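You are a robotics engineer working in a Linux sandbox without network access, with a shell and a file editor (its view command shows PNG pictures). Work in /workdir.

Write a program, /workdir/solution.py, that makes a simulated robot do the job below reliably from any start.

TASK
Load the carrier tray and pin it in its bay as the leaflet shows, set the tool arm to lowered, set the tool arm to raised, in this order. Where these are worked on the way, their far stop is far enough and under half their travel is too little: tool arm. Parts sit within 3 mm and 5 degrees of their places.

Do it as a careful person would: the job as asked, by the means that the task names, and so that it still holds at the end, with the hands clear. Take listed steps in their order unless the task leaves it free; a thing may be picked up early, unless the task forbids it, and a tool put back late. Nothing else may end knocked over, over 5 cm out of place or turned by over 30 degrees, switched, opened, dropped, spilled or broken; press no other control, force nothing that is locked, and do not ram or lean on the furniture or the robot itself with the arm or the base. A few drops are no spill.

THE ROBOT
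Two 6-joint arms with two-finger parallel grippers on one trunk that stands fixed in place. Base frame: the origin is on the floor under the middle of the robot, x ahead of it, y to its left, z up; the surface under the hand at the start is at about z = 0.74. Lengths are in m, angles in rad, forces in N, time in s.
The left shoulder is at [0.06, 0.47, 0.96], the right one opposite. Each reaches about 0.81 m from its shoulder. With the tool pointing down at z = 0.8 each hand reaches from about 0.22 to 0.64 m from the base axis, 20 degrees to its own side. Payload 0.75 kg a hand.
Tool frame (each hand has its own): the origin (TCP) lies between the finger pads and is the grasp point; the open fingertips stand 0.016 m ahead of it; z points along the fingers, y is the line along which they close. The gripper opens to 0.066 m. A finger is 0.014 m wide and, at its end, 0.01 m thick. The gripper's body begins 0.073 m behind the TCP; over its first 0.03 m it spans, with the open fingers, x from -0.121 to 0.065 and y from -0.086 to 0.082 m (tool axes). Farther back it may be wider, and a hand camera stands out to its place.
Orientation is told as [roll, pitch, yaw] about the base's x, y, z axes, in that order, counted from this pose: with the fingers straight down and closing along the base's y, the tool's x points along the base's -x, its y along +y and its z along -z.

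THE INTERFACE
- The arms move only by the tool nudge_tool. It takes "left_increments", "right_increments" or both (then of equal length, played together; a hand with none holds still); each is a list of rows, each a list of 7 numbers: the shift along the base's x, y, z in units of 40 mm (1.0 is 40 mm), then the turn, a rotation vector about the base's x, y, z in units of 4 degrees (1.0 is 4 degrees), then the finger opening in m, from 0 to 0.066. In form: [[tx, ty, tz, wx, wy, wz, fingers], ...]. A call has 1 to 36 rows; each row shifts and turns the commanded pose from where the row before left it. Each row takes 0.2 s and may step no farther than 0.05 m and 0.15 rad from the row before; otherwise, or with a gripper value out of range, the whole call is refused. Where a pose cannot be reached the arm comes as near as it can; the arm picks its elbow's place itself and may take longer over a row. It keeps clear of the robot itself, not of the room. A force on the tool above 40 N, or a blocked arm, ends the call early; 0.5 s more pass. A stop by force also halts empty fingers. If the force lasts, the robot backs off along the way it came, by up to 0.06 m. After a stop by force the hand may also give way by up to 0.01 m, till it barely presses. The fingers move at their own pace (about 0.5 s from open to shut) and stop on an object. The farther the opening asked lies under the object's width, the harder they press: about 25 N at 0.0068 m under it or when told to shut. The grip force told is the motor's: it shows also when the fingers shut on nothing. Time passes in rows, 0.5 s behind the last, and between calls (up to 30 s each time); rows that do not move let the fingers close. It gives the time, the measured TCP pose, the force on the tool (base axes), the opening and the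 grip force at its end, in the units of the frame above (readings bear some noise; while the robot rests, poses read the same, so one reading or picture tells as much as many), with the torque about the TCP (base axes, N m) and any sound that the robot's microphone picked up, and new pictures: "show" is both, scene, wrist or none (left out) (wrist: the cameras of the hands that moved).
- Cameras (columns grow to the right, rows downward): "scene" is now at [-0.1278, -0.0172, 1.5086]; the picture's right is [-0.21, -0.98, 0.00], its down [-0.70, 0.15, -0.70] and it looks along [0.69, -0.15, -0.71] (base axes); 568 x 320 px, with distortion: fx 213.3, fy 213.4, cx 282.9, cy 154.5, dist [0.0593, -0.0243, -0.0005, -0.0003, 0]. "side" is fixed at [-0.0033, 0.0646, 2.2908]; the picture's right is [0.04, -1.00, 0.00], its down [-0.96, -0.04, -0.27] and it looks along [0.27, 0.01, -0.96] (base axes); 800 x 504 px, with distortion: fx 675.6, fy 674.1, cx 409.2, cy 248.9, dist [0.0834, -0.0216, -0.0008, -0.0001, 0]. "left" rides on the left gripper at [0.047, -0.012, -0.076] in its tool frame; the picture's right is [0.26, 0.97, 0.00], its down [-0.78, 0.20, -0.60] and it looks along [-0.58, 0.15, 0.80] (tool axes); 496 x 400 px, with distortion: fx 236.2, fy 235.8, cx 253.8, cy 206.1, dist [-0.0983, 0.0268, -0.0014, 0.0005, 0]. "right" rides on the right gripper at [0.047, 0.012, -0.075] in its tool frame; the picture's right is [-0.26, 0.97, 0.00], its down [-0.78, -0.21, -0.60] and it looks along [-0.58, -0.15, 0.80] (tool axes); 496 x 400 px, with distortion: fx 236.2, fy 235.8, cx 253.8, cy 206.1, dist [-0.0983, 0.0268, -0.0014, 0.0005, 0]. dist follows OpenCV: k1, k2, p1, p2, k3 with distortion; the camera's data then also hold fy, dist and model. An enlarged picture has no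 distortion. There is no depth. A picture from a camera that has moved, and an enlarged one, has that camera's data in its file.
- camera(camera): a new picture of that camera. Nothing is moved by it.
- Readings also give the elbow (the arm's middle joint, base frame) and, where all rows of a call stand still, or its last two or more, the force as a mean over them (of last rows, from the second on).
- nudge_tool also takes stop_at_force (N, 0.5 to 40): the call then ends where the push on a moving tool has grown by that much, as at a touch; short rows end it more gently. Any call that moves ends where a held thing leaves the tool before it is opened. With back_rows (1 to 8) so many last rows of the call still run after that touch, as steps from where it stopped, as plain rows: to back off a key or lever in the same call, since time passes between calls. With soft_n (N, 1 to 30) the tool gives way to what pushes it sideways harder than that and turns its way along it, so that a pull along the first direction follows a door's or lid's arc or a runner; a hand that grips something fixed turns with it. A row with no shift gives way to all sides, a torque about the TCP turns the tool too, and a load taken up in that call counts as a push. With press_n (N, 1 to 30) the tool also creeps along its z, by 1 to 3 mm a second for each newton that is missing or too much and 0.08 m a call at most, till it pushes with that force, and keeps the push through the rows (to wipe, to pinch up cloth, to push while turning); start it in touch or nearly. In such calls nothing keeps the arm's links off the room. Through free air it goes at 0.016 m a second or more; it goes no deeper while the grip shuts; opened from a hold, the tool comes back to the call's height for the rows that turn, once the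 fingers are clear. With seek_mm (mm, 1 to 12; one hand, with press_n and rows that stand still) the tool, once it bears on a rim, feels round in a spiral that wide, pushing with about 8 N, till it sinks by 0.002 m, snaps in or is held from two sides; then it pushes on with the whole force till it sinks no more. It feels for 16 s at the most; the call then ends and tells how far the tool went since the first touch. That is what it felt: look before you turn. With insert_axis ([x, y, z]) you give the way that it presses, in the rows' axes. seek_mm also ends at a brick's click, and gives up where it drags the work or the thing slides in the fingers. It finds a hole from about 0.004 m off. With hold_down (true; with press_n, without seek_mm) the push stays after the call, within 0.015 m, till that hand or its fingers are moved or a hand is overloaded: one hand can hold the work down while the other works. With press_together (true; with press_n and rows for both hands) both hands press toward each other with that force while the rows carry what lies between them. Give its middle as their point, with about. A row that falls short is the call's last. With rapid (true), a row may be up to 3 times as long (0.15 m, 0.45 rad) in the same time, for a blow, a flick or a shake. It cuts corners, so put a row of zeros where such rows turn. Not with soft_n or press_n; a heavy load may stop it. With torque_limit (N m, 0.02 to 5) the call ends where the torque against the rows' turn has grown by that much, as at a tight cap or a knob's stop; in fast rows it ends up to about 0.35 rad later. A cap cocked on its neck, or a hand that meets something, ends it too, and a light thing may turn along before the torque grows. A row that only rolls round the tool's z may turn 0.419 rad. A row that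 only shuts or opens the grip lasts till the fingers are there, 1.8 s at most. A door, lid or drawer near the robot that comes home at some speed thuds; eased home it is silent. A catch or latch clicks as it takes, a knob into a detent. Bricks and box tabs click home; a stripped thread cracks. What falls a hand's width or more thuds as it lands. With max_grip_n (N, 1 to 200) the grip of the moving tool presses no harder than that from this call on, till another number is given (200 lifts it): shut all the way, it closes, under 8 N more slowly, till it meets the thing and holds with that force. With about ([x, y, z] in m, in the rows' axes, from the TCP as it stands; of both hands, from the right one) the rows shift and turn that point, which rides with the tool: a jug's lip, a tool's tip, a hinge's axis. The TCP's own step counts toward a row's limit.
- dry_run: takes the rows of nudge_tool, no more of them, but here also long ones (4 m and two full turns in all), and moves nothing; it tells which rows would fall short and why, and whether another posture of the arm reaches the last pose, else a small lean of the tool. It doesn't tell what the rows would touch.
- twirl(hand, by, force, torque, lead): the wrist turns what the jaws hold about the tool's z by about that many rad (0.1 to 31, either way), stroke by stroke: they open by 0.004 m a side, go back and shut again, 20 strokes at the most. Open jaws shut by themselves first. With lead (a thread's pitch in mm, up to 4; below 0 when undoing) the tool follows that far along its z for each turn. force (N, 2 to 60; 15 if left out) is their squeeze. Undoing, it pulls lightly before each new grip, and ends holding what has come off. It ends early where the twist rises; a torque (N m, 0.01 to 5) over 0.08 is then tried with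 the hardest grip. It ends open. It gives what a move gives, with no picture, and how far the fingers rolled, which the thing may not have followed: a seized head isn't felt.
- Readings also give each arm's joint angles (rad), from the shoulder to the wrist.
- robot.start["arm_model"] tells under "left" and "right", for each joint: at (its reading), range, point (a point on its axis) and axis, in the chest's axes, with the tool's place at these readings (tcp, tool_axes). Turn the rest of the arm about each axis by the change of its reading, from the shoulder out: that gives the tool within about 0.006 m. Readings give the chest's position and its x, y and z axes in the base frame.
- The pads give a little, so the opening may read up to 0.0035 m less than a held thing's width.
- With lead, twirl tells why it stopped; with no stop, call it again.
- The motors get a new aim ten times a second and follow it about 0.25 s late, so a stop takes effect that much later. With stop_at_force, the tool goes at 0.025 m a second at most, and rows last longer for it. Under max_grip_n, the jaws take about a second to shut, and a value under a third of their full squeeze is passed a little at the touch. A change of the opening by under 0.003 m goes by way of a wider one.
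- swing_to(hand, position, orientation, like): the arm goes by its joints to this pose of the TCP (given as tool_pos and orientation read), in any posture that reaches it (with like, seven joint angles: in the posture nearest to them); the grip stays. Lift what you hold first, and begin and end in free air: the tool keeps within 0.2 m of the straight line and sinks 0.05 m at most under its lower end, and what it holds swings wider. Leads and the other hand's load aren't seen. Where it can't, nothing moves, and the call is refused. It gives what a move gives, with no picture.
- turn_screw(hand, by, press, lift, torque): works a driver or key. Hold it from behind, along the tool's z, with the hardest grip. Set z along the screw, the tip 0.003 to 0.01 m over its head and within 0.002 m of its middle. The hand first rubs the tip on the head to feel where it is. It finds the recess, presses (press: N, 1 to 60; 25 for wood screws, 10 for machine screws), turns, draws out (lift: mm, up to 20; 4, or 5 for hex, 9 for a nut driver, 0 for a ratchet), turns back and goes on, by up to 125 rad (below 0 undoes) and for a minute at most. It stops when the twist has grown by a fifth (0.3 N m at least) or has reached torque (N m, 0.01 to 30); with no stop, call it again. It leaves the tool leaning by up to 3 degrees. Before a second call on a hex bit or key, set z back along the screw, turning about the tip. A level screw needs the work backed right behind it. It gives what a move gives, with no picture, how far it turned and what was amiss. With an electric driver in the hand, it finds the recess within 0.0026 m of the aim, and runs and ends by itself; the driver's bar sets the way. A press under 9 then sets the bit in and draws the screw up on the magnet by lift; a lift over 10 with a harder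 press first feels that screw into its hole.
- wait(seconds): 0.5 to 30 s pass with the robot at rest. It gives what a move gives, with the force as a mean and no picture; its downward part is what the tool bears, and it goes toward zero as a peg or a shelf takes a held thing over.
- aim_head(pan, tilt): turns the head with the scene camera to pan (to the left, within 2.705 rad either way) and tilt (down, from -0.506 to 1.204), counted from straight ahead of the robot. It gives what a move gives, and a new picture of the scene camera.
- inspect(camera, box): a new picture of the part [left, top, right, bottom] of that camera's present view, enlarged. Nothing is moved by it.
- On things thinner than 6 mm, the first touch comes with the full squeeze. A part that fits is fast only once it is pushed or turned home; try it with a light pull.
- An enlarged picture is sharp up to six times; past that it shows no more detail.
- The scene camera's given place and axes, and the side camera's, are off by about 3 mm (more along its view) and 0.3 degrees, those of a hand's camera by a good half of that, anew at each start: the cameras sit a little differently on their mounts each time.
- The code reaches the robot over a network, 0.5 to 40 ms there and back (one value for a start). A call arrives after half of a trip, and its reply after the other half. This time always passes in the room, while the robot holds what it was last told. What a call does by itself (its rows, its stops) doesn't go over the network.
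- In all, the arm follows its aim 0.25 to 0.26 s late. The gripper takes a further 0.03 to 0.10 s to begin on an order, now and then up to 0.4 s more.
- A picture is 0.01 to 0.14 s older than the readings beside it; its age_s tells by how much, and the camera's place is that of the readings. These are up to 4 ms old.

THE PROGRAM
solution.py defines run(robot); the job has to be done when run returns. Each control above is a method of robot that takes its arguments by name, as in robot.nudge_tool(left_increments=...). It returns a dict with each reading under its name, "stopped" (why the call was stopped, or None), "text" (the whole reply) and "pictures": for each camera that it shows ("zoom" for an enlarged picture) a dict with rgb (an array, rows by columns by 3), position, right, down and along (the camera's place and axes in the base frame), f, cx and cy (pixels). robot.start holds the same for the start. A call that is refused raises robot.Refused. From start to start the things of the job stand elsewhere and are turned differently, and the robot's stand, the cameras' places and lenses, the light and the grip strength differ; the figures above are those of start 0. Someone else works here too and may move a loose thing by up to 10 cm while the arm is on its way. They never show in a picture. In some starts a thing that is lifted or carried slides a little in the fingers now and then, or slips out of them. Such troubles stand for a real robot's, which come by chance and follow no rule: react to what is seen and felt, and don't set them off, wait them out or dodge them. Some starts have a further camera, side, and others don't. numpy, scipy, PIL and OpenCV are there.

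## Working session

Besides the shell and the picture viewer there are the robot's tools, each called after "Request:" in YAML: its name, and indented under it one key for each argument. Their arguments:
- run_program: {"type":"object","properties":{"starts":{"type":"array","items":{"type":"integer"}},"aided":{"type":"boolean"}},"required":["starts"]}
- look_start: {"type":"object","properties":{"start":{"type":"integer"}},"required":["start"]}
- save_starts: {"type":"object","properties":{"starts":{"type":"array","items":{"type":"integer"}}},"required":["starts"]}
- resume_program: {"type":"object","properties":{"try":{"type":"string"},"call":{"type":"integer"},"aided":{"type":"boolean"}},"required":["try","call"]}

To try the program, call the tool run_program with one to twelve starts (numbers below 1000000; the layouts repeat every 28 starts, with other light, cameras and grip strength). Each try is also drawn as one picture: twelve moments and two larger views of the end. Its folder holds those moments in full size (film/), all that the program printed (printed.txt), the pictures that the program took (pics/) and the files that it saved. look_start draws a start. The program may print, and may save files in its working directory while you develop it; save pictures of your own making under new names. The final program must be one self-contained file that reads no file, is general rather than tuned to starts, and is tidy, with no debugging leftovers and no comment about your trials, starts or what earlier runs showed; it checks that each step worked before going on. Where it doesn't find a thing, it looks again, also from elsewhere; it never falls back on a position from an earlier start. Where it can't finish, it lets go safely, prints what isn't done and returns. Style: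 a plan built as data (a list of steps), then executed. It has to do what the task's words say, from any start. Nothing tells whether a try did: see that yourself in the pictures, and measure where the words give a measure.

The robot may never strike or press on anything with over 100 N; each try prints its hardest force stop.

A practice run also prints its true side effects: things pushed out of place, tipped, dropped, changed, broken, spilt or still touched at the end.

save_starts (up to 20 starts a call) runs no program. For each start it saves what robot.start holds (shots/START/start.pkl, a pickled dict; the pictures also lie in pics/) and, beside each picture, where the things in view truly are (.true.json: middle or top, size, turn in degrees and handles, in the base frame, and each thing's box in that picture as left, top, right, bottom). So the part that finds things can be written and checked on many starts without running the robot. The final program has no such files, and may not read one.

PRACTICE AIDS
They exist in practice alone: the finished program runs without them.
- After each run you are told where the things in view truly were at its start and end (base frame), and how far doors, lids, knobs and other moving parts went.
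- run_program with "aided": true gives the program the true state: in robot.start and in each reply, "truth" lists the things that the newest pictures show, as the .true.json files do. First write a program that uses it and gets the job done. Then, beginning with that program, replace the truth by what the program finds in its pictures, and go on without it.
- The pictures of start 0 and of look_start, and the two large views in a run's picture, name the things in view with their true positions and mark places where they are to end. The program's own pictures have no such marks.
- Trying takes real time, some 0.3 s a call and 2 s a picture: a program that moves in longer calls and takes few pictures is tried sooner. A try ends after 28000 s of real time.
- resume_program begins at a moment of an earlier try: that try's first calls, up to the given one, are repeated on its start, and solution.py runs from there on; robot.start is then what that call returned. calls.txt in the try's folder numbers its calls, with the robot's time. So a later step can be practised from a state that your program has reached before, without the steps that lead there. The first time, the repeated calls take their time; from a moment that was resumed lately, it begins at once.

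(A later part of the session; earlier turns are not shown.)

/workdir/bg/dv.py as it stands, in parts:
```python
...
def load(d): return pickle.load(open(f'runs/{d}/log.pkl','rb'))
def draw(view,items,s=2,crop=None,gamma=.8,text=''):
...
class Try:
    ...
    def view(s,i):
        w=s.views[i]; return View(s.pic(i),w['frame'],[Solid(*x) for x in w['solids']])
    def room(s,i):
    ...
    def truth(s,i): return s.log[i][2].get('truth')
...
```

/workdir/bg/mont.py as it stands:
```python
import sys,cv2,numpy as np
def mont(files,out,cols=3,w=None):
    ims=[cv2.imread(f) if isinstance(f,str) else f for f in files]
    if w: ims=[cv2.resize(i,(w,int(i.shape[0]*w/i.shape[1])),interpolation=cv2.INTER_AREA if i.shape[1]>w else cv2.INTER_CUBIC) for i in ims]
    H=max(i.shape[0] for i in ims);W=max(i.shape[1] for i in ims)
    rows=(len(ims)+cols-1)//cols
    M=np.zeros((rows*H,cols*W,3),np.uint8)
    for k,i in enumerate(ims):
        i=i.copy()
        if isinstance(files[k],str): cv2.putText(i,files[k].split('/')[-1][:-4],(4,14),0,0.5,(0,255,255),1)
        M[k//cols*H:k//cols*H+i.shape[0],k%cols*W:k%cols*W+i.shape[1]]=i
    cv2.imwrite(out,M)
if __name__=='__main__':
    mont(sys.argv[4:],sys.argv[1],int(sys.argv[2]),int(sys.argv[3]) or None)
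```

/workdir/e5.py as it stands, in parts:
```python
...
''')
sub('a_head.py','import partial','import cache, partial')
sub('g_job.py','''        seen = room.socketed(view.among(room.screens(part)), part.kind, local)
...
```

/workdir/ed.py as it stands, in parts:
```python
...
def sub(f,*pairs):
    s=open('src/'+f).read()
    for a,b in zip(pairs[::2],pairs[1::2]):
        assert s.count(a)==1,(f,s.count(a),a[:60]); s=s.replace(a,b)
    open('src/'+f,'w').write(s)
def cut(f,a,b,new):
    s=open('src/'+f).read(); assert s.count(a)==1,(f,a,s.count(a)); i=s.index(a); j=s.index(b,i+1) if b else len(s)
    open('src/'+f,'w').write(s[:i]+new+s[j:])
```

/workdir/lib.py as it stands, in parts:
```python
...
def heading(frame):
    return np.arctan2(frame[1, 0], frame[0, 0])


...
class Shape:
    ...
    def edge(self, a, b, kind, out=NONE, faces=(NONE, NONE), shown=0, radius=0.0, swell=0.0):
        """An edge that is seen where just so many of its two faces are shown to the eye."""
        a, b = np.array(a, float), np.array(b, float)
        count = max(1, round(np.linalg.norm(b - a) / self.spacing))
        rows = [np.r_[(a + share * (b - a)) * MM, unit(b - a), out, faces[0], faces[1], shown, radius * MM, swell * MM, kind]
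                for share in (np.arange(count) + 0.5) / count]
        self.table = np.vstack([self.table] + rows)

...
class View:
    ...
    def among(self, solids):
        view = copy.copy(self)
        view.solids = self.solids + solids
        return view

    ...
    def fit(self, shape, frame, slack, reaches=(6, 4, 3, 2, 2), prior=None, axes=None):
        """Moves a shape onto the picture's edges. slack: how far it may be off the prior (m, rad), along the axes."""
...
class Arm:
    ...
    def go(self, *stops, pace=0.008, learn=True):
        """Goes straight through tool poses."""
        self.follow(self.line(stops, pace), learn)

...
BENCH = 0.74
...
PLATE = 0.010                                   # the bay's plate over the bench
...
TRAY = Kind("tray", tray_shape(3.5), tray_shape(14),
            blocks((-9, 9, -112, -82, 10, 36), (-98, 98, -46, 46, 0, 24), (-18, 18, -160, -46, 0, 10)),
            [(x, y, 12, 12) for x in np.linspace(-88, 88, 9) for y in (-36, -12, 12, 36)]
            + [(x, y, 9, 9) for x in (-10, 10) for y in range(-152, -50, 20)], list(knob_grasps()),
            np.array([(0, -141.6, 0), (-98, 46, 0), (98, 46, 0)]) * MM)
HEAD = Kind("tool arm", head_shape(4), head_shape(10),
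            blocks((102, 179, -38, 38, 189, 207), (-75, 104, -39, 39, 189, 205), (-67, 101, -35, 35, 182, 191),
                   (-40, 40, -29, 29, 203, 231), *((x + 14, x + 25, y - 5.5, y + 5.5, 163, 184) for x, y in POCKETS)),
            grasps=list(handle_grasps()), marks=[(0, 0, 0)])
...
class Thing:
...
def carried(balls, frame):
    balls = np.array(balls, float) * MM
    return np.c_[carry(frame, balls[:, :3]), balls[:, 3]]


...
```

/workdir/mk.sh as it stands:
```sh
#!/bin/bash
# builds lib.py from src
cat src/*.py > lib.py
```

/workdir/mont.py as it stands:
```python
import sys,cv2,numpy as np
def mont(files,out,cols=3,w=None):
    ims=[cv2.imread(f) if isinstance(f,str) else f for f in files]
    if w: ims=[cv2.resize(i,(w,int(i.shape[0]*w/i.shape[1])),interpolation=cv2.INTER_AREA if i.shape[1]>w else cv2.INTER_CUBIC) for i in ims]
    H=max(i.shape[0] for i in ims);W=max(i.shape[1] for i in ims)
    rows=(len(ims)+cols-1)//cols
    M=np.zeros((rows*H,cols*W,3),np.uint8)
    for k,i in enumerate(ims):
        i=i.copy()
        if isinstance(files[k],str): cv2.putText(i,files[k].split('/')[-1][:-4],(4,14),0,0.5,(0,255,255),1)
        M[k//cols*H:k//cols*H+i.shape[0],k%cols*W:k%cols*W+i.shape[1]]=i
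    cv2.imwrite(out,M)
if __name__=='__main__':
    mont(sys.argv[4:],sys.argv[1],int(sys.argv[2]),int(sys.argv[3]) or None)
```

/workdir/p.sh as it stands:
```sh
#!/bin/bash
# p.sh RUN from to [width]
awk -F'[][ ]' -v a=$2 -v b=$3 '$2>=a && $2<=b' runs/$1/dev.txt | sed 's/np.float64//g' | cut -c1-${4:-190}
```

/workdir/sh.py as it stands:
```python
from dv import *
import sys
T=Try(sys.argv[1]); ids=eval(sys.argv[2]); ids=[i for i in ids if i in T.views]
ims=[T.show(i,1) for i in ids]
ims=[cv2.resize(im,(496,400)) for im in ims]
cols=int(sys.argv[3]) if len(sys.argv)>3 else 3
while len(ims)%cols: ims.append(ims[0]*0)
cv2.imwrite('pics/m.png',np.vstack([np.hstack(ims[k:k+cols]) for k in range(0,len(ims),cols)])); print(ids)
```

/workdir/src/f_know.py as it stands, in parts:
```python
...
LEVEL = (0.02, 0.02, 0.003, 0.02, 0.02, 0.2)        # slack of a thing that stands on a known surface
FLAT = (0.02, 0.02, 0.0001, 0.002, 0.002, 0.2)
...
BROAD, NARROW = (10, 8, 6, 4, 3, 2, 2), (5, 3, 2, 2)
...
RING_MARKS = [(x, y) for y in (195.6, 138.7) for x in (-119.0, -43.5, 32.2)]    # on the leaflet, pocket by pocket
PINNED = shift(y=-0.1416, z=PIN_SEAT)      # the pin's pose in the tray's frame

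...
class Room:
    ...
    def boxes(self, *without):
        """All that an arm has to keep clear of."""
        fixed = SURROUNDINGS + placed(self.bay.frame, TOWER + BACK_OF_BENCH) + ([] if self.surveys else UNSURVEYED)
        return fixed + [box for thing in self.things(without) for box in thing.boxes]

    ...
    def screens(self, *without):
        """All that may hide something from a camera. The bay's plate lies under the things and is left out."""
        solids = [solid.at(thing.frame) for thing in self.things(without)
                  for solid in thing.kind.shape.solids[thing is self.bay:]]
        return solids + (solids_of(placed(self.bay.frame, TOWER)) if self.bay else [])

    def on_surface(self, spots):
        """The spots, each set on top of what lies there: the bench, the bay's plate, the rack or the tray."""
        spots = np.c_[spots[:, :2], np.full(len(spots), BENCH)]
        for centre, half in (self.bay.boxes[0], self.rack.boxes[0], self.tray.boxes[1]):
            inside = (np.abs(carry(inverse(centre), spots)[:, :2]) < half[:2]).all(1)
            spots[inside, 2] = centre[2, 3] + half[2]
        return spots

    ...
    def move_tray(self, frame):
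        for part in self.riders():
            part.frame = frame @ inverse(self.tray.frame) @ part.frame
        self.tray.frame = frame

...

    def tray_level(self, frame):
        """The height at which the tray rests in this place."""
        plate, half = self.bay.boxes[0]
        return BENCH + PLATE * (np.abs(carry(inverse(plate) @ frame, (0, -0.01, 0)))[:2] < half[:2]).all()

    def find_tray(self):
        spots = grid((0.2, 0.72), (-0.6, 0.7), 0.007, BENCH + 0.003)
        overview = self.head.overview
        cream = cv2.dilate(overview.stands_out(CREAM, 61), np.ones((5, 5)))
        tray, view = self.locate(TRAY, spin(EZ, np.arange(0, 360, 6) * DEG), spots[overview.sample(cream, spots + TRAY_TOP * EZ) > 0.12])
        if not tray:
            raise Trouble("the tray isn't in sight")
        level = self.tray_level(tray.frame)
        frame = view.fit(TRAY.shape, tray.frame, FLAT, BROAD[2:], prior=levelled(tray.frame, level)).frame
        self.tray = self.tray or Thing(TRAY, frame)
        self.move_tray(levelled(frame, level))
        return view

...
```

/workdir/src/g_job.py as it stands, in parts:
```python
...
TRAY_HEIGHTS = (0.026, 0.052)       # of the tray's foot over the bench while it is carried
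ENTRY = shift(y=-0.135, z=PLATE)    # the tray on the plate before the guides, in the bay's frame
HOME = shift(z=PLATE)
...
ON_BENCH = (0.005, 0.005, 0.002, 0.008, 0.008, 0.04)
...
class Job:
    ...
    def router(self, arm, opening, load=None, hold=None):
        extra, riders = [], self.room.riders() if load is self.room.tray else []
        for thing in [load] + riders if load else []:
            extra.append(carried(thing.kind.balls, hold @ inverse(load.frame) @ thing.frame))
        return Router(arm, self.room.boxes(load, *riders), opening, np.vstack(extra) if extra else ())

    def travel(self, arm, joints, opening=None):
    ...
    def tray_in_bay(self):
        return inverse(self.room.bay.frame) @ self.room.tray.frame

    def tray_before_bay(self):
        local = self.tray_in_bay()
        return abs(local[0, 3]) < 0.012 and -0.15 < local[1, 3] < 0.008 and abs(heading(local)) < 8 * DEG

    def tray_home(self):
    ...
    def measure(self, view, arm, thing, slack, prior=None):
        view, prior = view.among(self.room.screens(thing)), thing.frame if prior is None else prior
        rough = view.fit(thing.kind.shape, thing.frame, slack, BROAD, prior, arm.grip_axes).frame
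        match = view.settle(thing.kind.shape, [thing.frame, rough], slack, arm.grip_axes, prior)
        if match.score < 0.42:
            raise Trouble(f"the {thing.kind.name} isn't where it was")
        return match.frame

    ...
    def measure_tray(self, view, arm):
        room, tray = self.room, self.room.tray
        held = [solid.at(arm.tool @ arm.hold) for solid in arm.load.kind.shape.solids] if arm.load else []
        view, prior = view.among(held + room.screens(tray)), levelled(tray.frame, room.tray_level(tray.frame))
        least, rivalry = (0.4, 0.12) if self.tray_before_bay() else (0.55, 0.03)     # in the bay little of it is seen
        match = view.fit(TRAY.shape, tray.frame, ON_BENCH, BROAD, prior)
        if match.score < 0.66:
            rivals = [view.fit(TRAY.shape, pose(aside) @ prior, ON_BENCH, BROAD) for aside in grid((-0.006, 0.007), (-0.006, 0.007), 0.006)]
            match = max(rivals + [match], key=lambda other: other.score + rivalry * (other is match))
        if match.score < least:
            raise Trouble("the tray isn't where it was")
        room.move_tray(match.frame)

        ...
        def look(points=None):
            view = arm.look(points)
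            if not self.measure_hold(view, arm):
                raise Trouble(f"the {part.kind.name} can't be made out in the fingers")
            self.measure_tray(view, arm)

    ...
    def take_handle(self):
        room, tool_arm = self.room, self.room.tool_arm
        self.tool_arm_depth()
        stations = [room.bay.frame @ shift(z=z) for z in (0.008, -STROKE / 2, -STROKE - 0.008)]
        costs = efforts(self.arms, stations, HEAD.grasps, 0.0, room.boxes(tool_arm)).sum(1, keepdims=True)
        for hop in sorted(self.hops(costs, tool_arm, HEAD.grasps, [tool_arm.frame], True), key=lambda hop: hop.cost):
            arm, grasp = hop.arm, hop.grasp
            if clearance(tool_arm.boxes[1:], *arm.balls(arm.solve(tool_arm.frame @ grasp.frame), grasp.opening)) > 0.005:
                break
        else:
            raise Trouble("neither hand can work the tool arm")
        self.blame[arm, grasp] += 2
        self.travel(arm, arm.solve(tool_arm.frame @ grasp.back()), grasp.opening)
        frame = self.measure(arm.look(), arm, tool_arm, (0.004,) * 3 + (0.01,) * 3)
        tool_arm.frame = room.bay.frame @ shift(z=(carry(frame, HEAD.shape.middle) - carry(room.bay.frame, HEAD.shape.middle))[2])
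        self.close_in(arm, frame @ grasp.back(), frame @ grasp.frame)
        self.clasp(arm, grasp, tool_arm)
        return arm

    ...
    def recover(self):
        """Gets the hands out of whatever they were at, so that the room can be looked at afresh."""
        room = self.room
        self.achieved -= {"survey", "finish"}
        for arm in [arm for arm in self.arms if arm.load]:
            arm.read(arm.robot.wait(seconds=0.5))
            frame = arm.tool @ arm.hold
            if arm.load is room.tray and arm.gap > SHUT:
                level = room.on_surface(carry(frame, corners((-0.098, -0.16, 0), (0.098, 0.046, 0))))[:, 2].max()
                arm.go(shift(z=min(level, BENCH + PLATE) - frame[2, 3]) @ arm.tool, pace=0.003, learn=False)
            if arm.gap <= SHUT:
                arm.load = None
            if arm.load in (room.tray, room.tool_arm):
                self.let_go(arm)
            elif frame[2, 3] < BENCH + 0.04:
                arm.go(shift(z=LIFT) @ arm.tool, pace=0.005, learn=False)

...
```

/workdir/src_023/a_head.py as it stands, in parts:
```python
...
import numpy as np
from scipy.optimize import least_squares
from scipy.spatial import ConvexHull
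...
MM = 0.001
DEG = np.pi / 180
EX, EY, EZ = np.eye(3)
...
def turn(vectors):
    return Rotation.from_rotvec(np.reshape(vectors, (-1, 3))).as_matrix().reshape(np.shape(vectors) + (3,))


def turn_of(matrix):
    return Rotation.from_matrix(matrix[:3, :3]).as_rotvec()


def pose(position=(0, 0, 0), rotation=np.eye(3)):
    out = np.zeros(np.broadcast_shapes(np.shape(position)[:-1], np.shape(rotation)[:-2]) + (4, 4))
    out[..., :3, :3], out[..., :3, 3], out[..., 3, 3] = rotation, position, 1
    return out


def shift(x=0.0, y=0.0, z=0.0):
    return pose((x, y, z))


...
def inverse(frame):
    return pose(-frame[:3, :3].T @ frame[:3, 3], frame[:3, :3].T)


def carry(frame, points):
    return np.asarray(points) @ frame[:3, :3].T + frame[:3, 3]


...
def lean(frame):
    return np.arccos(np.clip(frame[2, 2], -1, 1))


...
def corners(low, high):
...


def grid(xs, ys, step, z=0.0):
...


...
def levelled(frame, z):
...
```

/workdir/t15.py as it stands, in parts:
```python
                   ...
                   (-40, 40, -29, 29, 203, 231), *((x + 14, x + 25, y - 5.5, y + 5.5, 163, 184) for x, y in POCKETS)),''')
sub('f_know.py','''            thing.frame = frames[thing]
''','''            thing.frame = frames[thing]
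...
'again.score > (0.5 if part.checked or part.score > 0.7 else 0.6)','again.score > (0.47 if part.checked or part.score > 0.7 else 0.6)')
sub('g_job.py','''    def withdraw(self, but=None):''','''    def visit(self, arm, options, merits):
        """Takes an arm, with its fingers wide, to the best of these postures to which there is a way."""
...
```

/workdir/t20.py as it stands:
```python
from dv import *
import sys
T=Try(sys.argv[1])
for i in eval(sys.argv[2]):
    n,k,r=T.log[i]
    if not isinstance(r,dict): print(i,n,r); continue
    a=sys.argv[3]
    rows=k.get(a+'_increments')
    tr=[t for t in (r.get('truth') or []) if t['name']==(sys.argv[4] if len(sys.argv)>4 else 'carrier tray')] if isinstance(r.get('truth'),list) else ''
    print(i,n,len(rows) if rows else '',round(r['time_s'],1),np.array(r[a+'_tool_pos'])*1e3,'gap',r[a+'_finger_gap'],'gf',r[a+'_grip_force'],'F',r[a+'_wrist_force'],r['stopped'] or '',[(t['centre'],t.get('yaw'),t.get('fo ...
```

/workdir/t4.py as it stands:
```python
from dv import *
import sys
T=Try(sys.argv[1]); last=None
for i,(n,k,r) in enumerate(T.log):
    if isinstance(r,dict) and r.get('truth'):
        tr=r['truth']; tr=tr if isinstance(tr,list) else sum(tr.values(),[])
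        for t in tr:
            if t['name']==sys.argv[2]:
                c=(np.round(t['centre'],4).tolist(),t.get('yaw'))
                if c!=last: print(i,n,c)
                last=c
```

```bash
cd /workdir; sed -i "s/    a=sys.argv\[3\]/    a=sys.argv[3]\n    if 'time_s' not in r: print(i,n); continue/" t20.py; python3 t20.py 026_start80 "range(333,344)" left | cut -c1-230; python3 - <<'E'
from dv import *
T=Try('026_start80')
for i in (336,337):
    print(np.array(T.log[i][1]['left_increments'])[:8])
E
```

```text
333 nudge_tool 8 958.1 [367.  353.  795.5] gap 0.0295 gf 33.2 F [-1.2, -0.4, -11.0]  [([0.404, 0.339, 0.783], -113.0, [0.764, 0.802])]
334 camera
335 nudge_tool 2 960.5 [366.5 354.2 793.5] gap 0.0295 gf 33.6 F [-8.5, 4.2, -0.3]  [([0.404, 0.34, 0.781], -113.0, [0.762, 0.8])]
336 nudge_tool 36 968.3 [271.8 135.9 790.3] gap 0.0329 gf 32.7 F [-10.3, 12.7, -0.4]  [([0.308, 0.163, 0.776], -63.0, [0.754, 0.798])]
337 nudge_tool 26 969.6 [274.5 115.2 792.6] gap 0.0001 gf 25.4 F [4.6, -7.1, -1.5] stopped in row 5 (left hand): the held thing left the tool; the commanded pose is now the measured one [([0.318, 0.167, 0.77], -61.0, [0.74, 0.8])]
338 wait  970.6 [274.2 115.7 792.1] gap 0.0001 gf 25.6 F [3.1, -6.4, -1.6]  [([0.318, 0.167, 0.77], -61.0, [0.74, 0.8])]
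339 swing_to  971.4 [274.2 115.7 792.1] gap 0.0001 gf 25.3 F [-3.8, 5.2, -0.1]  [([0.318, 0.167, 0.77], -61.0, [0.74, 0.8])]
340 nudge_tool 6 973.1 [275.7 113.7 812.8] gap 0.0001 gf 25.4 F [-0.6, 1.3, -5.9]  [([0.318, 0.167, 0.77], -61.0, [0.74, 0.8])]
341 nudge_tool 31 980.2 [ 221.9  621.7 1120.2] gap 0.0001 gf 25.5 F [4.6, 3.9, 3.7]  [([0.318, 0.167, 0.77], -61.0, [0.74, 0.8])]
342 aim_head  981.2 [ 221.5  621.7 1120.2] gap 0.0001 gf 25.4 F [4.9, 3.0, 3.0]  [([0.318, 0.167, 0.77], -61.0, [0.74, 0.8])]
343 inspect
[[-0.11 -0.17  0.27 -0.19 -0.31  0.28  0.  ]
 [-0.08 -0.16 -0.   -0.04 -0.04  0.22  0.  ]
 [-0.1  -0.16 -0.   -0.02  0.02  0.22  0.  ]
 [-0.09 -0.15 -0.   -0.02  0.02  0.22  0.  ]
 [-0.09 -0.15 -0.   -0.02  0.02  0.22  0.  ]
 [-0.09 -0.15 -0.   -0.02  0.02  0.22  0.  ]
 [-0.09 -0.16 -0.   -0.02  0.02  0.22  0.  ]
 [-0.09 -0.16 -0.   -0.02  0.02  0.22  0.  ]]
[[-0.   -0.16  0.   -0.    0.01 -0.    0.  ]
 [-0.   -0.16  0.   -0.    0.01 -0.    0.  ]
 [-0.   -0.16  0.   -0.    0.01 -0.    0.  ]
 [-0.   -0.15  0.   -0.    0.01 -0.01  0.  ]
 [-0.   -0.15  0.   -0.    0.01 -0.01  0.  ]
 [-0.   -0.15  0.   -0.    0.01 -0.01  0.  ]
 [-0.   -0.15  0.   -0.    0.01 -0.01  0.  ]
 [-0.   -0.15  0.   -0.    0.01 -0.01  0.  ]]
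```

```bash
cd /workdir; for s in 77 78 82; do echo == $s; grep -n -B7 -A9 "TROUBLE" runs/026_start$s/dev.txt | grep -v "go miss\|approach miss" | sed 's/np.float64//g' | cut -d- -f2- | cut -c1-330; done
```

```text
== 77
[301 1042s]   grip 0.022 gap 22.1
[303 1044s]     tray 0.78 0.39 moved [0.0 -0.6 0.0|-0.1 -0.1 -0.2]
[303 1046s]     measure red coil 0.66 0.56 moved [0.4 -0.1 -2.0|-1.0 0.4 0.5]
[303 1046s] STEP clear the tray's way 6
268:[303 1046s] TROUBLE there is no way to get at what lies in the tray's way
[303 1046s] STEP survey the bench 6
[306 1054s]   tray [417.7 405.9 740.0|0.0 0.0 37.5] in bay [-358.2 -135.8 0.0|0.0 0.0 127.4]
[310 1058s]   parts [('pin', 0.87, '', [330, -109, 764], 1), ('blu', 0.77, 'cs', [389, 356, 782], 0), ('bla', 0.85, 'cs', [486, 430, 782], 0), ('bla', 0.84, 'cs', [411, 428, 782], 0), ('blu', 0.81, 'cs', [459, 465, 782], 0), ('red', 0.78, 'cs', [362, 391, 782], 0), ('red', 0.78, 'cs', [437, 393, 782], 0)]
[311 1059s]   depth 3.8
[311 1059s] STEP bring the tray to the bay 6
[311 1061s]   hop tray left final 0.0 from [417.7 405.9 740.0|0.0 0.0 37.5] to [418.8 47.6 750.0|0.0 0.0 -90.0] lean 0 w 0.0295 gc 0.0
[313 1066s]     tray 0.76 0.6 moved [-0.3 -0.6 0.3|-0.2 -0.2 0.1]
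[315 1068s]     tray 0.74 0.49 moved [-0.1 0.1 -0.1|0.1 -0.0 0.1]
-
[384 1201s]     tray 0.6 0.12 moved [0.7 -0.2 -0.2|-0.1 -0.0 -0.3] load in tray [0.3 -141.9 14.3|0.5 0.7 -179.7]
[388 1208s]   grip 0.036 gap 35.7
[390 1211s]     tray 0.5 0.29 moved [1.8 -0.9 1.8|0.4 -0.1 -0.9]
[390 1213s]     measure pin 0.72 0.63 moved [1.2 -2.1 -3.3|0.6 -0.2 0.2]
344:[390 1213s] TROUBLE the pin doesn't sit right
[390 1213s] STEP survey the bench 6
[394 1223s]   tray [552.7 46.2 750.0|-0.0 -0.0 -90.4] in bay [1.5 -1.1 10.0|0.0 0.0 -0.4]
[402 1260s]   parts [('bla', 0.85, 'cs', [530, -23, 792], 0), ('bla', 0.84, 'cs', [575, 38, 792], 0), ('blu', 0.81, 'cs', [574, -23, 792], 0), ('red', 0.78, 'cs', [531, 38, 792], 0), ('red', 0.78, 'cs', [575, 99, 792], 0), ('blu', 0.77, 'cs', [531, 99, 792], 0), ('pin', 0.84, 's', [411, 47, 767], 0)]
[403 1262s]   depth 3.7
[403 1262s] STEP lower the tool arm 4
[404 1264s]   depth 3.6
[407 1274s]     measure tool arm 0.61 0.51 moved [3.6 -2.6 -0.9|-1.7 -0.2 0.1]
== 78
[282 1033s]   grip 0.022 gap 22.4
[283 1034s] STEP load coil 6 6
[283 1036s]   hop blue coil left final 1.9 from [387.2 11.4 750.0|0.0 0.0 0.0] to [503.9 381.8 750.4|-0.7 0.2 -44.4] lean 15 w 0.0065 gc 0.17
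[288 1054s]   parts [('pin', 0.78, '', [279, 19, 766], 1), ('red', 0.8, 'cs', [541, 408, 780], 1), ('red', 0.76, 'cs', [553, 334, 780], 1), ('bla', 0.83, 'cs', [597, 291, 780], 1), ('bla', 0.84, 'cs', [584, 365, 780], 1), ('blu', 0.79, 'cs', [628, 323, 780], 1)]
239:[288 1054s] TROUBLE the blue coil isn't where it was
[288 1054s] STEP survey the bench 6
[292 1064s]   tray [563.3 353.6 740.0|0.0 0.0 -44.4] in bay [-301.5 8.6 0.0|0.0 0.0 45.3]
[300 1124s]   parts [('bla', 0.84, 'cs', [585, 364, 782], 0), ('bla', 0.83, 'cs', [597, 290, 782], 0), ('red', 0.8, 'cs', [541, 406, 782], 0), ('blu', 0.79, 'cs', [628, 321, 782], 0), ('red', 0.76, 'cs', [554, 332, 782], 0), ('pin', 0.78, '', [279, 19, 766], 1), ('blu', 0.85, '', [395, -12, 756], 85)]
[301 1131s]   depth 3.1
[301 1131s] STEP find all parts 3
[304 1138s]   parts [('bla', 0.84, 'cs', [585, 364, 782], 0), ('bla', 0.83, 'cs', [597, 290, 782], 0), ('red', 0.8, 'cs', [541, 406, 782], 0), ('blu', 0.79, 'cs', [628, 321, 782], 0), ('red', 0.76, 'cs', [554, 332, 782], 0), ('pin', 0.78, '', [279, 19, 766], 1), ('blu', (0.85), 'c', [394, -12, 754], 88)]
[304 1138s] STEP load coil 6 5
[304 1159s]   hop blue coil right relay 10.9 from [382.7 17.0 753.3|87.4 6.5 3.4] to [386.7 11.1 750.0|0.0 0.0 180.0] lean 55 w 0.0065 gc 3.5
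[307 1172s]   parts [('bla', 0.84, 'cs', [585, 364, 782], 0), ('bla', 0.83, 'cs', [597, 290, 782], 0), ('red', 0.8, 'cs', [541, 406, 782], 0), ('blu', 0.79, 'cs', [628, 321, 782], 0), ('red', 0.76, 'cs', [554, 332, 782], 0), ('pin', 0.78, '', [279, 19, 766], 1), ('blu', 0.83, 'c', [394, -11, 756], 85)]
== 82
[364 1172s]   grip 0.036 gap 35.8
[366 1176s]     tray 0.54 0.32 moved [-1.1 -1.0 -1.6|-0.7 -0.1 0.7]
[366 1177s]     measure pin 0.69 0.62 moved [1.4 -2.6 -2.9|-0.3 -0.0 0.4]
[366 1177s] STEP lower the tool arm 4
[367 1179s]   depth 5.4
315:[371 1190s] TROUBLE the tool arm isn't where it was
[371 1190s] STEP survey the bench 6
[374 1200s]   tray [508.2 -3.2 750.0|-0.0 -0.0 -90.1] in bay [-0.0 -2.0 10.0|0.0 0.0 -0.1]
[377 1203s]   parts [('red', 0.83, 'cs', [530, 50, 792], 0), ('red', 0.7, 'cs', [486, -11, 792], 0), ('blu', (0.78), 'cs', [530, -72, 792], 0), ('blu', 0.71, 'cs', [486, 50, 792], 0), ('bla', 0.84, 'cs', [486, -72, 792], 0), ('bla', 0.77, 'cs', [530, -11, 792], 0), ('pin', 0.85, 'cs', [367, -3, 767], 0)]
[378 1205s]   depth 5.4
[378 1205s] STEP lower the tool arm 3
[379 1207s]   depth 5.4
[382 1215s]     measure tool arm 0.65 1.0 moved [-6.3 -1.1 4.8|0.2 1.5 -0.1]
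[384 1217s]   grip 0.0 gap 13.6
```

```bash
cd /workdir; ./p.sh 026_start78 268 289 200 | grep -v "parts \["; python3 t4.py 026_start78 "sample coil" | awk '$1>=275 && $1<=290' | grep "0.3[89]" | head -20; python3 sh.py 026_start78 "list(range(274,289))" 4
```

```text
[270 1006s]     go miss [1.2 0.5 2. ] [-0.  -0.1  0.3] F [-6.6 -5.1  4.9]
[271 1007s]     measure blue coil 0.81 0.95 moved [-0.5 0.0 0.2|-0.3 0.2 0.8]
[272 1008s]     go miss [0.  1.1 0.5] [-0.2 -0.1  0. ] F [-7.5 -5.7  5. ]
[273 1009s]   grip 0.0 gap 5.9
[274 1009s]     go miss [ 1.  -0.1 -1.2] [-0.   0.3 -0.4] F [ 7.3  5.5 -7.6]
[275 1011s]     hold 0.56 0.76 moved [0.6 -0.2 0.0|0.0 0.3 -0.1] vs grasp [1.6 -0.4 0.1|0.1 0.5 -0.2]
[278 1027s]     hold 0.66 0.68 moved [-1.4 -10.6 -4.9|-16.9 -1.4 -3.6] vs grasp [0.1 -11.0 -4.7|-16.8 -0.9 -3.7]
[279 1031s]     go miss [ 0.3  0.6 -0.9] [-0.4  0.1  0.1] F [-7.  -5.3  6. ]
[280 1031s]     go miss [0.2 0.  2.2] [ 0.1 -0.1 -0. ] F [-6.8 -4.6  6.1]
[282 1033s]   grip 0.022 gap 22.4
[283 1034s]     go miss [-6.   7.3  5.9] [ 0.4 -1.1  1.4] F [ 8.4 14.2 -7.7]
[283 1034s] STEP load coil 6 6
[283 1036s]   hop blue coil left final 1.9 from [387.2 11.4 750.0|0.0 0.0 0.0] to [503.9 381.8 750.4|-0.7 0.2 -44.4] lean 15 w 0.0065 gc 0.17
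[288 1054s] TROUBLE the blue coil isn't where it was
[288 1054s] STEP survey the bench 6
276 nudge_tool ([0.385, 0.007, 0.796], 1.0)
277 camera ([0.385, 0.007, 0.796], 1.0)
278 nudge_tool ([0.387, 0.01, 0.789], 4.0)
279 nudge_tool ([0.387, 0.01, 0.785], 4.0)
280 nudge_tool ([0.387, 0.01, 0.785], 4.0)
281 nudge_tool ([0.387, -0.017, 0.757], 6.0)
282 nudge_tool ([0.387, -0.017, 0.757], 6.0)
283 nudge_tool ([0.387, -0.017, 0.757], 6.0)
284 nudge_tool ([0.387, -0.017, 0.757], 6.0)
285 nudge_tool ([0.387, -0.017, 0.757], 6.0)
286 nudge_tool ([0.387, -0.017, 0.757], 6.0)
287 camera ([0.387, -0.017, 0.757], 6.0)
288 nudge_tool ([0.387, -0.017, 0.757], 6.0)
289 nudge_tool ([0.387, -0.017, 0.757], 6.0)
290 aim_head ([0.387, -0.017, 0.757], 6.0)
[274, 277, 287]
```

```bash
cd /workdir; ./p.sh 026_start77 0 303 420 | grep -E "parts \[|hop" | sed 's/[(]\([0-9.]*\)[)]/\1/g' | tail -8; python3 sh.py 026_start82 "[369,370,371,381]" 2
```

```text
[220 802s]   hop red coil right relay 5.4 from [475.8 -336.7 739.4|-0.3 -0.1 163.9] to [383.9 -32.4 750.0|-0.0 -0.0 -150.0] lean 15 w 0.0065 gc 0.17
[223 819s]   parts [('pin', 0.87, '', [330, -109, 764], 1), ('red', 0.8, '', [576, 29, 780], 1), ('blu', 0.77, 'cs', [390, 355, 782], 1), ('bla', 0.85, 'cs', [485, 431, 782], 1), ('bla', 0.84, 'cs', [410, 428, 781], 1), ('blu', 0.81, 'cs', [458, 466, 782], 1), ('red', 0.88, 'c', [467, -334, 770], 0)]
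[237 841s]   hop red coil left final 1.9 from [383.9 -33.5 750.0|-0.0 -0.0 -150.0] to [356.3 385.0 751.2|-0.4 -0.3 38.3] lean 15 w 0.0065 gc 0.17
[242 856s]   parts [('pin', 0.87, '', [330, -109, 764], 1), ('red', 0.8, '', [576, 29, 780], 1), ('blu', 0.77, 'cs', [390, 355, 782], 1), ('bla', 0.85, 'cs', [485, 431, 782], 1), ('bla', 0.84, 'cs', [410, 428, 781], 1), ('blu', 0.81, 'cs', [458, 466, 782], 1), ('red', 0.78, 'c', [377, -38, 773], 2)]
[263 925s]   hop red coil left relay 11.4 from [568.3 30.5 749.9|-0.2 -1.0 -14.8] to [423.8 87.6 750.0|-0.0 -0.0 -120.0] lean 40 w 0.0076 gc 3.0
[266 942s]   parts [('pin', 0.87, '', [330, -109, 764], 1), ('blu', 0.77, 'cs', [388, 357, 780], 0), ('bla', 0.85, 'cs', [484, 432, 781], 0), ('bla', 0.84, 'cs', [409, 429, 780], 0), ('blu', 0.81, 'cs', [457, 467, 780], 0), ('red', 0.78, 'cs', [361, 392, 780], 0), ('pin', 0.84, 'c', [610, 16, 776], 0), ('red', 0.61, 'c', [575, 30, 781], 0)]
[282 1007s]   hop red coil left final 1.9 from [424.5 87.2 750.0|-0.0 -0.0 -120.0] to [429.7 389.5 750.6|-0.4 -0.2 37.9] lean 15 w 0.0065 gc 0.17
[284 1014s]   parts [('pin', 0.87, '', [330, -109, 764], 1), ('blu', 0.77, 'cs', [388, 357, 780], 0), ('bla', 0.85, 'cs', [484, 432, 781], 0), ('bla', 0.84, 'cs', [409, 429, 780], 0), ('blu', 0.81, 'cs', [457, 467, 780], 0), ('red', 0.78, 'cs', [361, 392, 780], 0), ('pin', 0.84, 'c', [610, 16, 776], 0), ('red', 0.78, 'c', [423, 81, 774], 2)]
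[370, 381]
```

View /workdir/pics/m.png

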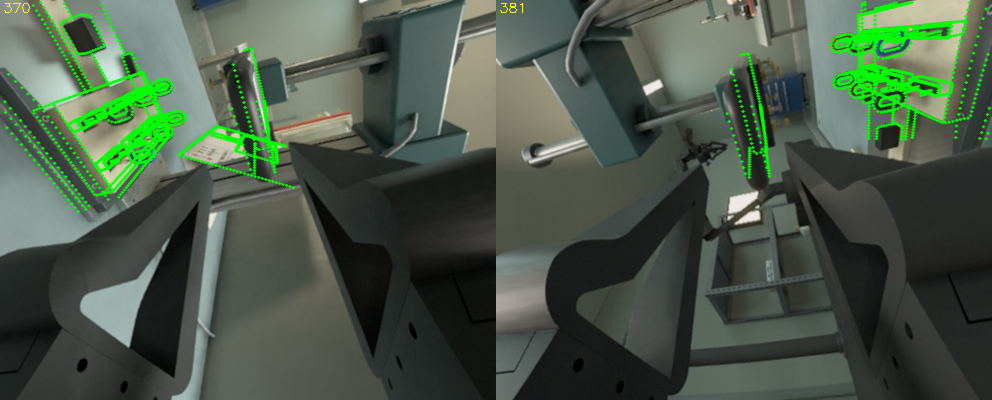

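```bash
cd /workdir; grep -n -B9 -A12 "moved \[-2.1 -0.5 -16.0" runs/026_start78/dev.txt | grep -v "parts \[" | cut -c1-170; cat ed.py; cat mock.py | head -120
```

```text
301-[363 1271s] STEP bring the tray to the bay 6
302-[363 1272s]   hop tray left final 0.0 from [563.0 354.2 738.5|-0.6 -0.1 -44.2] to [421.5 51.3 750.0|0.0 0.0 -89.7] lean 0 w 0.0295 gc 0.0
303-[366 1279s]     tray 0.74 0.56 moved [0.2 0.1 1.0|0.1 0.5 0.0]
304-[367 1280s]     go miss [-1.4  1.9 -0.6] [ 0.7  0.  -0.6] F [ 3.4 -1.3  3.6]
305-[368 1281s]     tray 0.8 0.47 moved [0.2 -0.0 0.1|0.1 0.0 -0.1]
306-[369 1282s]     go miss [-2.8 -0.  -2.6] [0.1 0.6 0.5] F [-0.9 -0.2  4.1]
307-[370 1283s]     approach miss [-0.1 -0.3  1. ] joints [-0.1 -3.9  3.7  2.5 -3.4 -2. ]
308-[371 1283s]   grip 0.0 gap 29.3
309-[372 1285s]     go miss [-2.2  2.1 -4.7] [0.5 0.8 0.4] F [-2.2  1.2 -9.6]
310:[373 1296s]     hold 0.82 0.37 moved [-2.1 -0.5 -16.0|-0.5 -0.1 0.5] vs grasp [-2.4 -0.0 -16.7|-0.4 0.1 0.6]
311-[374 1305s]     go miss [-0.5  0.5 -4.3] [0.  0.5 0.2] F [ 9.3 -3.  -8.3]
312-[377 1316s]     hold 0.77 0.37 moved [0.3 -0.1 -0.1|0.0 -0.2 -0.1] vs grasp [-2.0 -0.1 -16.8|-0.4 -0.0 0.4]
313-[378 1317s]     go miss [-0.9  0.3 -2.2] [ 0.3  0.  -0.4] F [ 0.9 -2.3  0.4]
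314-[379 1318s]     go miss [ 0.2 -0.4  2.1] [-0.1 -0.1 -0.1] F [-1.4  1.1  3. ]
315-[381 1320s]   grip 0.046 gap 45.9
316-[382 1321s]     go miss [ 1.3 -1.6  1. ] [-0.3 -0.4 -0.2] F [-0.4  2.5 -5.7]
317-[382 1321s] STEP check the load 6
318-[386 1327s]   tray [420.7 49.3 750.0|-0.0 -0.0 -90.0] in bay [2.0 -135.8 10.0|0.0 0.0 -0.3]
320-[389 1331s]   depth 3.1
321-[389 1331s] STEP slide the tray home 6
322-[391 1335s]     tray 0.68 0.21 moved [1.2 0.8 2.0|-0.2 -0.0 -0.0]
import sys
def sub(f,*pairs):
    s=open('src/'+f).read()
    for a,b in zip(pairs[::2],pairs[1::2]):
        assert s.count(a)==1,(f,s.count(a),a[:60]); s=s.replace(a,b)
    open('src/'+f,'w').write(s)
def cut(f,a,b,new):
    s=open('src/'+f).read(); assert s.count(a)==1,(f,a,s.count(a)); i=s.index(a); j=s.index(b,i+1) if b else len(s)
    open('src/'+f,'w').write(s[:i]+new+s[j:])
from dv import *
import lib,ld,sys,time,traceback
LAY=pickle.load(open('layouts.pkl','rb'))
CUR=[None]
class Robot:
    class Refused(Exception): pass
    def __init__(s,n): s.start=ld.start(n); s.calls=0; s.rows=0; s.gap={'left':WIDE,'right':WIDE}; s.q={}; s.T={}
    def reply(s):
        s.calls+=1; r=dict(stopped=None)
        for h in s.q: r.update({f'{h}_joint angles':np.insert(s.q[h],2,0),f'{h}_tool_pos':s.T[h][:3,3],f'{h}_finger_gap':s.gap[h],f'{h}_wrist_force':[0,0,0]})
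        return r
    def wait(s,seconds): return s.reply()
    def swing_to(s,hand,position,orientation,like):
        s.q[hand]=np.delete(like,2); s.T[hand]=links(1 if hand=='left' else -1,s.q[hand])[1]; return s.reply()
    def nudge_tool(s,**k):
        (name,rows),=k.items(); h=name.split('_')[0]; assert 1<=len(rows)<=36
        for r in rows:
            r=np.array(r); assert np.linalg.norm(r[:3])*.04<=.05 and np.linalg.norm(r[3:6])*4*DEG<=.15 and 0<=r[6]<=.066,r
            s.T[h]=pose(s.T[h][:3,3]+r[:3]*.04,turn(r[3:6]*4*DEG)@s.T[h][:3,:3]); s.rows+=1
        aim=s.T[h]; a=CUR[0].arms[h=='right']
        if a.load is CUR[0].room.tool_arm: z=(aim@a.hold)[2,3]; s.T[h]=shift(z=np.clip(z,BENCH-.08,BENCH)-z)@aim
        s.q[h]=postures(1 if h=='left' else -1,s.T[h]); s.gap[h]=rows[-1][6] or s.width; r=s.reply(); s.T[h]=aim; return r
def setup(n,rng):
    flip=n//100; n%=100; L=LAY[n]; rb=Robot(n); J=Job(rb); R=J.room; T=L['things']
    B=tpose([t for t in T if t['name']=='tool arm'][0]); R.bay=Thing(BAY,B); R.rack=Thing(RACK,B@shift(.2605,-.16)); R.tool_arm=Thing(HEAD,B)
    R.tray=Thing(TRAY,levelled(tpose([t for t in T if t['name']=='carrier tray'][0]),BENCH)); R.leaflet=Thing(LEAFLET,L['leaflet']); R.surveys=1
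    R.order=[(COILS[c],seat(k)) for k,c in enumerate((RED,DARK,BLUE,BLUE,RED,DARK))]; cols=list(rng.permutation([RED,DARK,BLUE]*2))
    for t in T:
        if t['name'] in('sample coil','index pin'):
            k=PIN if t['name']=='index pin' else COILS[cols.pop()]; F=tpose(t)
            if t['tilt']>30:
                Rm=spin(EZ,t['yaw']*DEG)@spin(EX,t['tilt']*DEG*(-1)**flip); F=pose(t['centre'])@Rm@shift(z=-.0205 if k is PIN else -.0335)
                if k is PIN and flip: F=F@spin(EZ,np.pi)
                F[2,3]+=max(0,R.on_surface(np.array([t['centre']]))[0,2]+(.01 if k is PIN else .0088)-carry(F,k.marks[0])[2])
            R.parts.append(Thing(k,F,.9,True))
    for a in R.arms: a.margin=0
    J.achieved|={'left','right'}
    return rb,J
Arm.lag=lambda s,j,sense: np.zeros(6)
class NoView:
    def among(s,x): return s
    def fit(s,sh,f,*a): return Match(f,1,1,None)
Arm.look=lambda s,p=None: NoView()
def _sv(s,pan=0):
    l=inverse(s.bay.frame)@s.tray.frame
    if abs(l[0,3])<.01 and l[1,3]>0: s.move_tray(s.bay.frame@HOME)
Room.survey=_sv
Room.revise=lambda s,*a: None
Job.measure=lambda s,v,a,t,*k: t.frame
Head.aim=lambda s,p: None
Job.measure_tray=lambda s,v,a: None
Job.measure_hold=lambda s,v,a: True
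def depth(s):
    a=[a for a in s.arms if a.load is s.room.tool_arm]
    d=float(np.clip(BENCH-(a[0].tool@a[0].hold)[2,3],0,.08)) if a else 0.
    s.room.tool_arm.frame=s.room.bay.frame@shift(z=-d); return d
Job.tool_arm_depth=depth
_take=Job.take
def take(s,hop):
    s.arms[0].robot.width=hop.grasp.width; OUT.append(f"{hop.thing.kind.name[:3]}{hop.arm.name[0].upper()}{'' if hop.final else '>'}{hop.cost:.0f}/{180-lean(hop.grasp.frame)/DEG:.0f}"); return _take(s,hop)
Job.take=take
_th=Job.take_handle
def th(s): s.arms[0].robot.width=.0136; a=_th(s); OUT.append(f'handle{a.name[0]} {180-lean(a.tool)/DEG:.0f}'); return a
Job.take_handle=th
_follow=Arm.follow
def follow(s,path,learn=True):
    J=CUR[0]
    if not np.isnan(path).any() and len(path)>6:
        near=[t for t in J.room.things(()) if t.kind in(*COILS.values(),PIN,TRAY,HEAD) and clearance(t.boxes,np.array([[s.frames(q)[1][:3,3]] for q in (path[0],path[-1])]),0).min()<.012]
        near+=J.room.riders() if s.load is J.room.tray else []
        g=Router(s,J.room.boxes(*near),min(s.gap,s.opening or 1)).gaps(path).min(); MIN[0]=min(MIN[0],g)
    return _follow(s,path,learn)
Arm.follow=follow
if __name__=='__main__':
  for n in eval(sys.argv[1]):
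    OUT=[]; MIN=[1]; rb,J=setup(n,np.random.default_rng(n)); CUR[0]=J; lib.Job=lambda r:J; t0=time.time()
    import io,contextlib; buf=io.StringIO()
    try:
        with contextlib.redirect_stdout(buf): lib.run(rb)
    except Exception: traceback.print_exc()
    print(n,f'{time.time()-t0:.0f}s calls {rb.calls} rows {rb.rows} gap {MIN[0]*1e3:.0f}',' '.join(OUT),*[l[:70] for l in dict.fromkeys(buf.getvalue().split('\n'))],flush=True)
```

```bash
cd /workdir; cp -r src src_026; python3 - <<'E'
from ed import *
sub('a_head.py','from scipy.optimize import least_squares','from scipy.optimize import least_squares, linprog')
sub('f_know.py',
'''    def tray_level(self, frame):
        """The height at which the tray rests in this place."""
        plate, half = self.bay.boxes[0]
        return BENCH + PLATE * (np.abs(carry(inverse(plate) @ frame, (0, -0.01, 0)))[:2] < half[:2]).all()
''','''    def tray_rest(self, frame):
        """The pose in which the tray rests in this place: on the bench, on the bay's plate or tilted over its edge."""
        (plate, half), frame = self.bay.boxes[0], levelled(frame, BENCH)
        over = (np.abs(carry(inverse(plate) @ frame, TRAY_FOOT)) < half)[:, :2].all(1)
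        rise_x, rise_y, height = linprog((0, -0.01, 1), -(TRAY_FOOT + EZ), -PLATE * over, bounds=(None, None)).x
        return frame @ pose(height * EZ, turn((rise_y, -rise_x, 0)))
''',
'''        level = self.tray_level(tray.frame)
        frame = view.fit(TRAY.shape, tray.frame, FLAT, BROAD[2:], prior=levelled(tray.frame, level)).frame
        self.tray = self.tray or Thing(TRAY, frame)
        self.move_tray(levelled(frame, level))
''','''        frame = view.fit(TRAY.shape, tray.frame, FLAT, BROAD[2:], prior=self.tray_rest(tray.frame)).frame
        self.tray = self.tray or Thing(TRAY, frame)
        self.move_tray(self.tray_rest(frame))
''',
'''PINNED = shift(''','''TRAY_FOOT = MM * np.vstack([grid((-95, 96), (-43, 44), 9.5), grid((-15, 16), (-157, -45), 10)])
PINNED = shift(''')
sub('g_job.py',
'levelled(tray.frame, room.tray_level(tray.frame))','room.tray_rest(tray.frame)',
'''        for thing in [load] + riders if load else []:
            extra.append(carried(thing.kind.balls, hold @ inverse(load.frame) @ thing.frame))
''','''        for thing in [load] + riders if load else []:
            extra.append(carried(thing.kind.balls, hold @ inverse(load.frame) @ thing.frame))
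            extra[-1][:, 3] += TRAY_SWAY * (thing is self.room.tray)
''',
'''ENTRY = shift(''','''TRAY_SWAY = 0.008                   # how far it may sag or swing meanwhile
ENTRY = shift(''',
'''                level = room.on_surface(carry(frame, corners((-0.098, -0.16, 0), (0.098, 0.046, 0))))[:, 2].max()
                arm.go(shift(z=min(level, BENCH + PLATE) - frame[2, 3]) @ arm.tool, pace=0.003, learn=False)
''','''                arm.go(shift(z=(room.tray_rest(frame) - frame)[2, 3]) @ arm.tool, pace=0.003, learn=False)
''',
'''        frame = self.measure(arm.look(), arm, tool_arm, (0.004,) * 3 + (0.01,) * 3)
''','''        match = arm.look().among(room.screens(tool_arm)).fit(HEAD.shape, tool_arm.frame, (0.004,) * 3 + (0.01,) * 3, BROAD)
        frame = match.frame if match.score > 0.5 else tool_arm.frame
''')
E
./mk.sh; cat > t21.py <<'E'
from dv import *
T=Try('026_start80')
R=T.room(343); v=T.view(343)
m=v.fit(TRAY.shape,R.tray.frame,LEVEL,BROAD) 
print(T.truth(343) and [t for t in T.truth(343) if t['name']=='carrier tray'])
for i in sorted(T.views):
    if i>=343 and i<=349: print(i,T.views[i]['eye'])
R=T.room(348); v=T.view(348); f=R.tray.frame; r=R.tray_rest(f); print(r, lean(r)/DEG)
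vv=v.among(R.screens(R.tray))
for pr in (f,r):
    m=vv.fit(TRAY.shape,pr,ON_BENCH,BROAD,pr); print(m.score,m.seen,(inverse(pr)@m.frame)[:3,3]*1e3,turn_of(inverse(pr)@m.frame)/DEG)
cv2.imwrite('pics/m.png',draw(vv,[(TRAY.shape,m.frame)],2))
import time; t=time.time(); [R.tray_rest(f) for _ in range(10)]; print(time.time()-t)
print(R.tray_rest(R.bay.frame@ENTRY), R.tray_rest(R.bay.frame@shift(-.35)))
E
python3 t21.py
```

```text
[{'name': 'carrier tray', 'centre': [0.318, 0.167, 0.77], 'size': [0.196, 0.206, 0.036], 'yaw': -61.0, 'tilt': 5, 'foot_top_z': [0.74, 0.8]}]
343 scene
344 scene
345 scene
346 scene
348 left
[[ 0.51  0.86 -0.    0.37]
 [-0.86  0.51  0.05  0.2 ]
 [ 0.05 -0.03  1.    0.75]
 [ 0.    0.    0.    1.  ]] 3.099181975983594
0.513258075336908 0.5526770293609672 [ 0.28 -7.16  8.81] [-1.96 -0.09 -0.53]
0.7039927983194985 0.5605536332179931 [ 1.21 -8.91  3.5 ] [-2.65  0.8  -1.12]
0.04201984405517578
[[-0.    1.    0.    0.37]
 [-1.   -0.    0.   -0.  ]
 [ 0.    0.    1.    0.75]
 [ 0.    0.    0.    1.  ]] [[-0.    1.    0.    0.5 ]
 [-1.   -0.    0.    0.35]
 [ 0.    0.    1.    0.74]
 [ 0.    0.    0.    1.  ]]
```

```bash
cd /workdir; python3 - <<'E'
from ed import *
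cut('f_know.py','    def tray_rest(self, frame):','    def find_tray','''    def before_bay(self, frame):
        """Whether the tray in this pose lies in line with the bay's guides."""
        local = inverse(self.bay.frame) @ frame
        return abs(local[0, 3]) < 0.012 and -0.15 < local[1, 3] < 0.012 and abs(heading(local)) < 8 * DEG

    def tray_rest(self, frame):
        """The pose in which the tray rests in this place: level, or tilted over the edges of what lies under it."""
        frame, heights = levelled(frame, BENCH), np.zeros(len(TRAY_FOOT))
        for centre, half in self.bay.boxes[:1] if self.before_bay(frame) else self.bay.boxes + self.rack.boxes:
            over = (np.abs(carry(inverse(centre) @ frame, TRAY_FOOT)) < half)[:, :2].all(1)
            heights = np.maximum(heights, over * (centre[2, 3] + half[2] - BENCH))
        rise_x, rise_y, height = linprog((0, -0.01, 1), -(TRAY_FOOT + EZ), -heights, bounds=(None, None)).x
        return frame @ pose(height * EZ, turn((rise_y, -rise_x, 0)))

''')
sub('g_job.py','''        local = self.tray_in_bay()
        return abs(local[0, 3]) < 0.012 and -0.15 < local[1, 3] < 0.008 and abs(heading(local)) < 8 * DEG
''','''        return self.room.before_bay(self.room.tray.frame)
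''')
E
./mk.sh; python3 t21.py; cat >> t21.py <<'E'
R=T.room(344); R.head.overview=T.view(343); v=T.view(344)
R.head.look=lambda p: v
R.find_tray(); print(R.tray.frame, lean(R.tray.frame)/DEG, carry(R.tray.frame,(0,-.057,.018)))
E
python3 t21.py | tail -5
```

```text
[{'name': 'carrier tray', 'centre': [0.318, 0.167, 0.77], 'size': [0.196, 0.206, 0.036], 'yaw': -61.0, 'tilt': 5, 'foot_top_z': [0.74, 0.8]}]
343 scene
344 scene
345 scene
346 scene
348 left
[[ 0.51  0.86  0.09  0.37]
 [-0.86  0.5   0.08  0.2 ]
 [ 0.02 -0.12  0.99  0.75]
 [ 0.    0.    0.    1.  ]] 6.915641016237622
0.513258075336908 0.5526770293609672 [ 0.28 -7.16  8.81] [-1.96 -0.09 -0.53]
0.3325648443159054 0.5242214532871973 [ 2.11 -1.02 -5.11] [-0.52  0.1  -1.7 ]
0.07307696342468262
[[-0.    1.    0.    0.37]
 [-1.   -0.    0.   -0.  ]
 [ 0.    0.    1.    0.75]
 [ 0.    0.    0.    1.  ]] [[-0.    1.    0.    0.5 ]
 [-1.   -0.    0.    0.35]
 [ 0.    0.    1.    0.74]
 [ 0.    0.    0.    1.  ]]
 [ 0.    0.    0.    1.  ]]
[[ 0.49  0.87  0.09  0.36]
 [-0.87  0.49  0.09  0.19]
 [ 0.03 -0.12  0.99  0.75]
 [ 0.    0.    0.    1.  ]] 7.204455262852906 [0.31 0.17 0.77]
```

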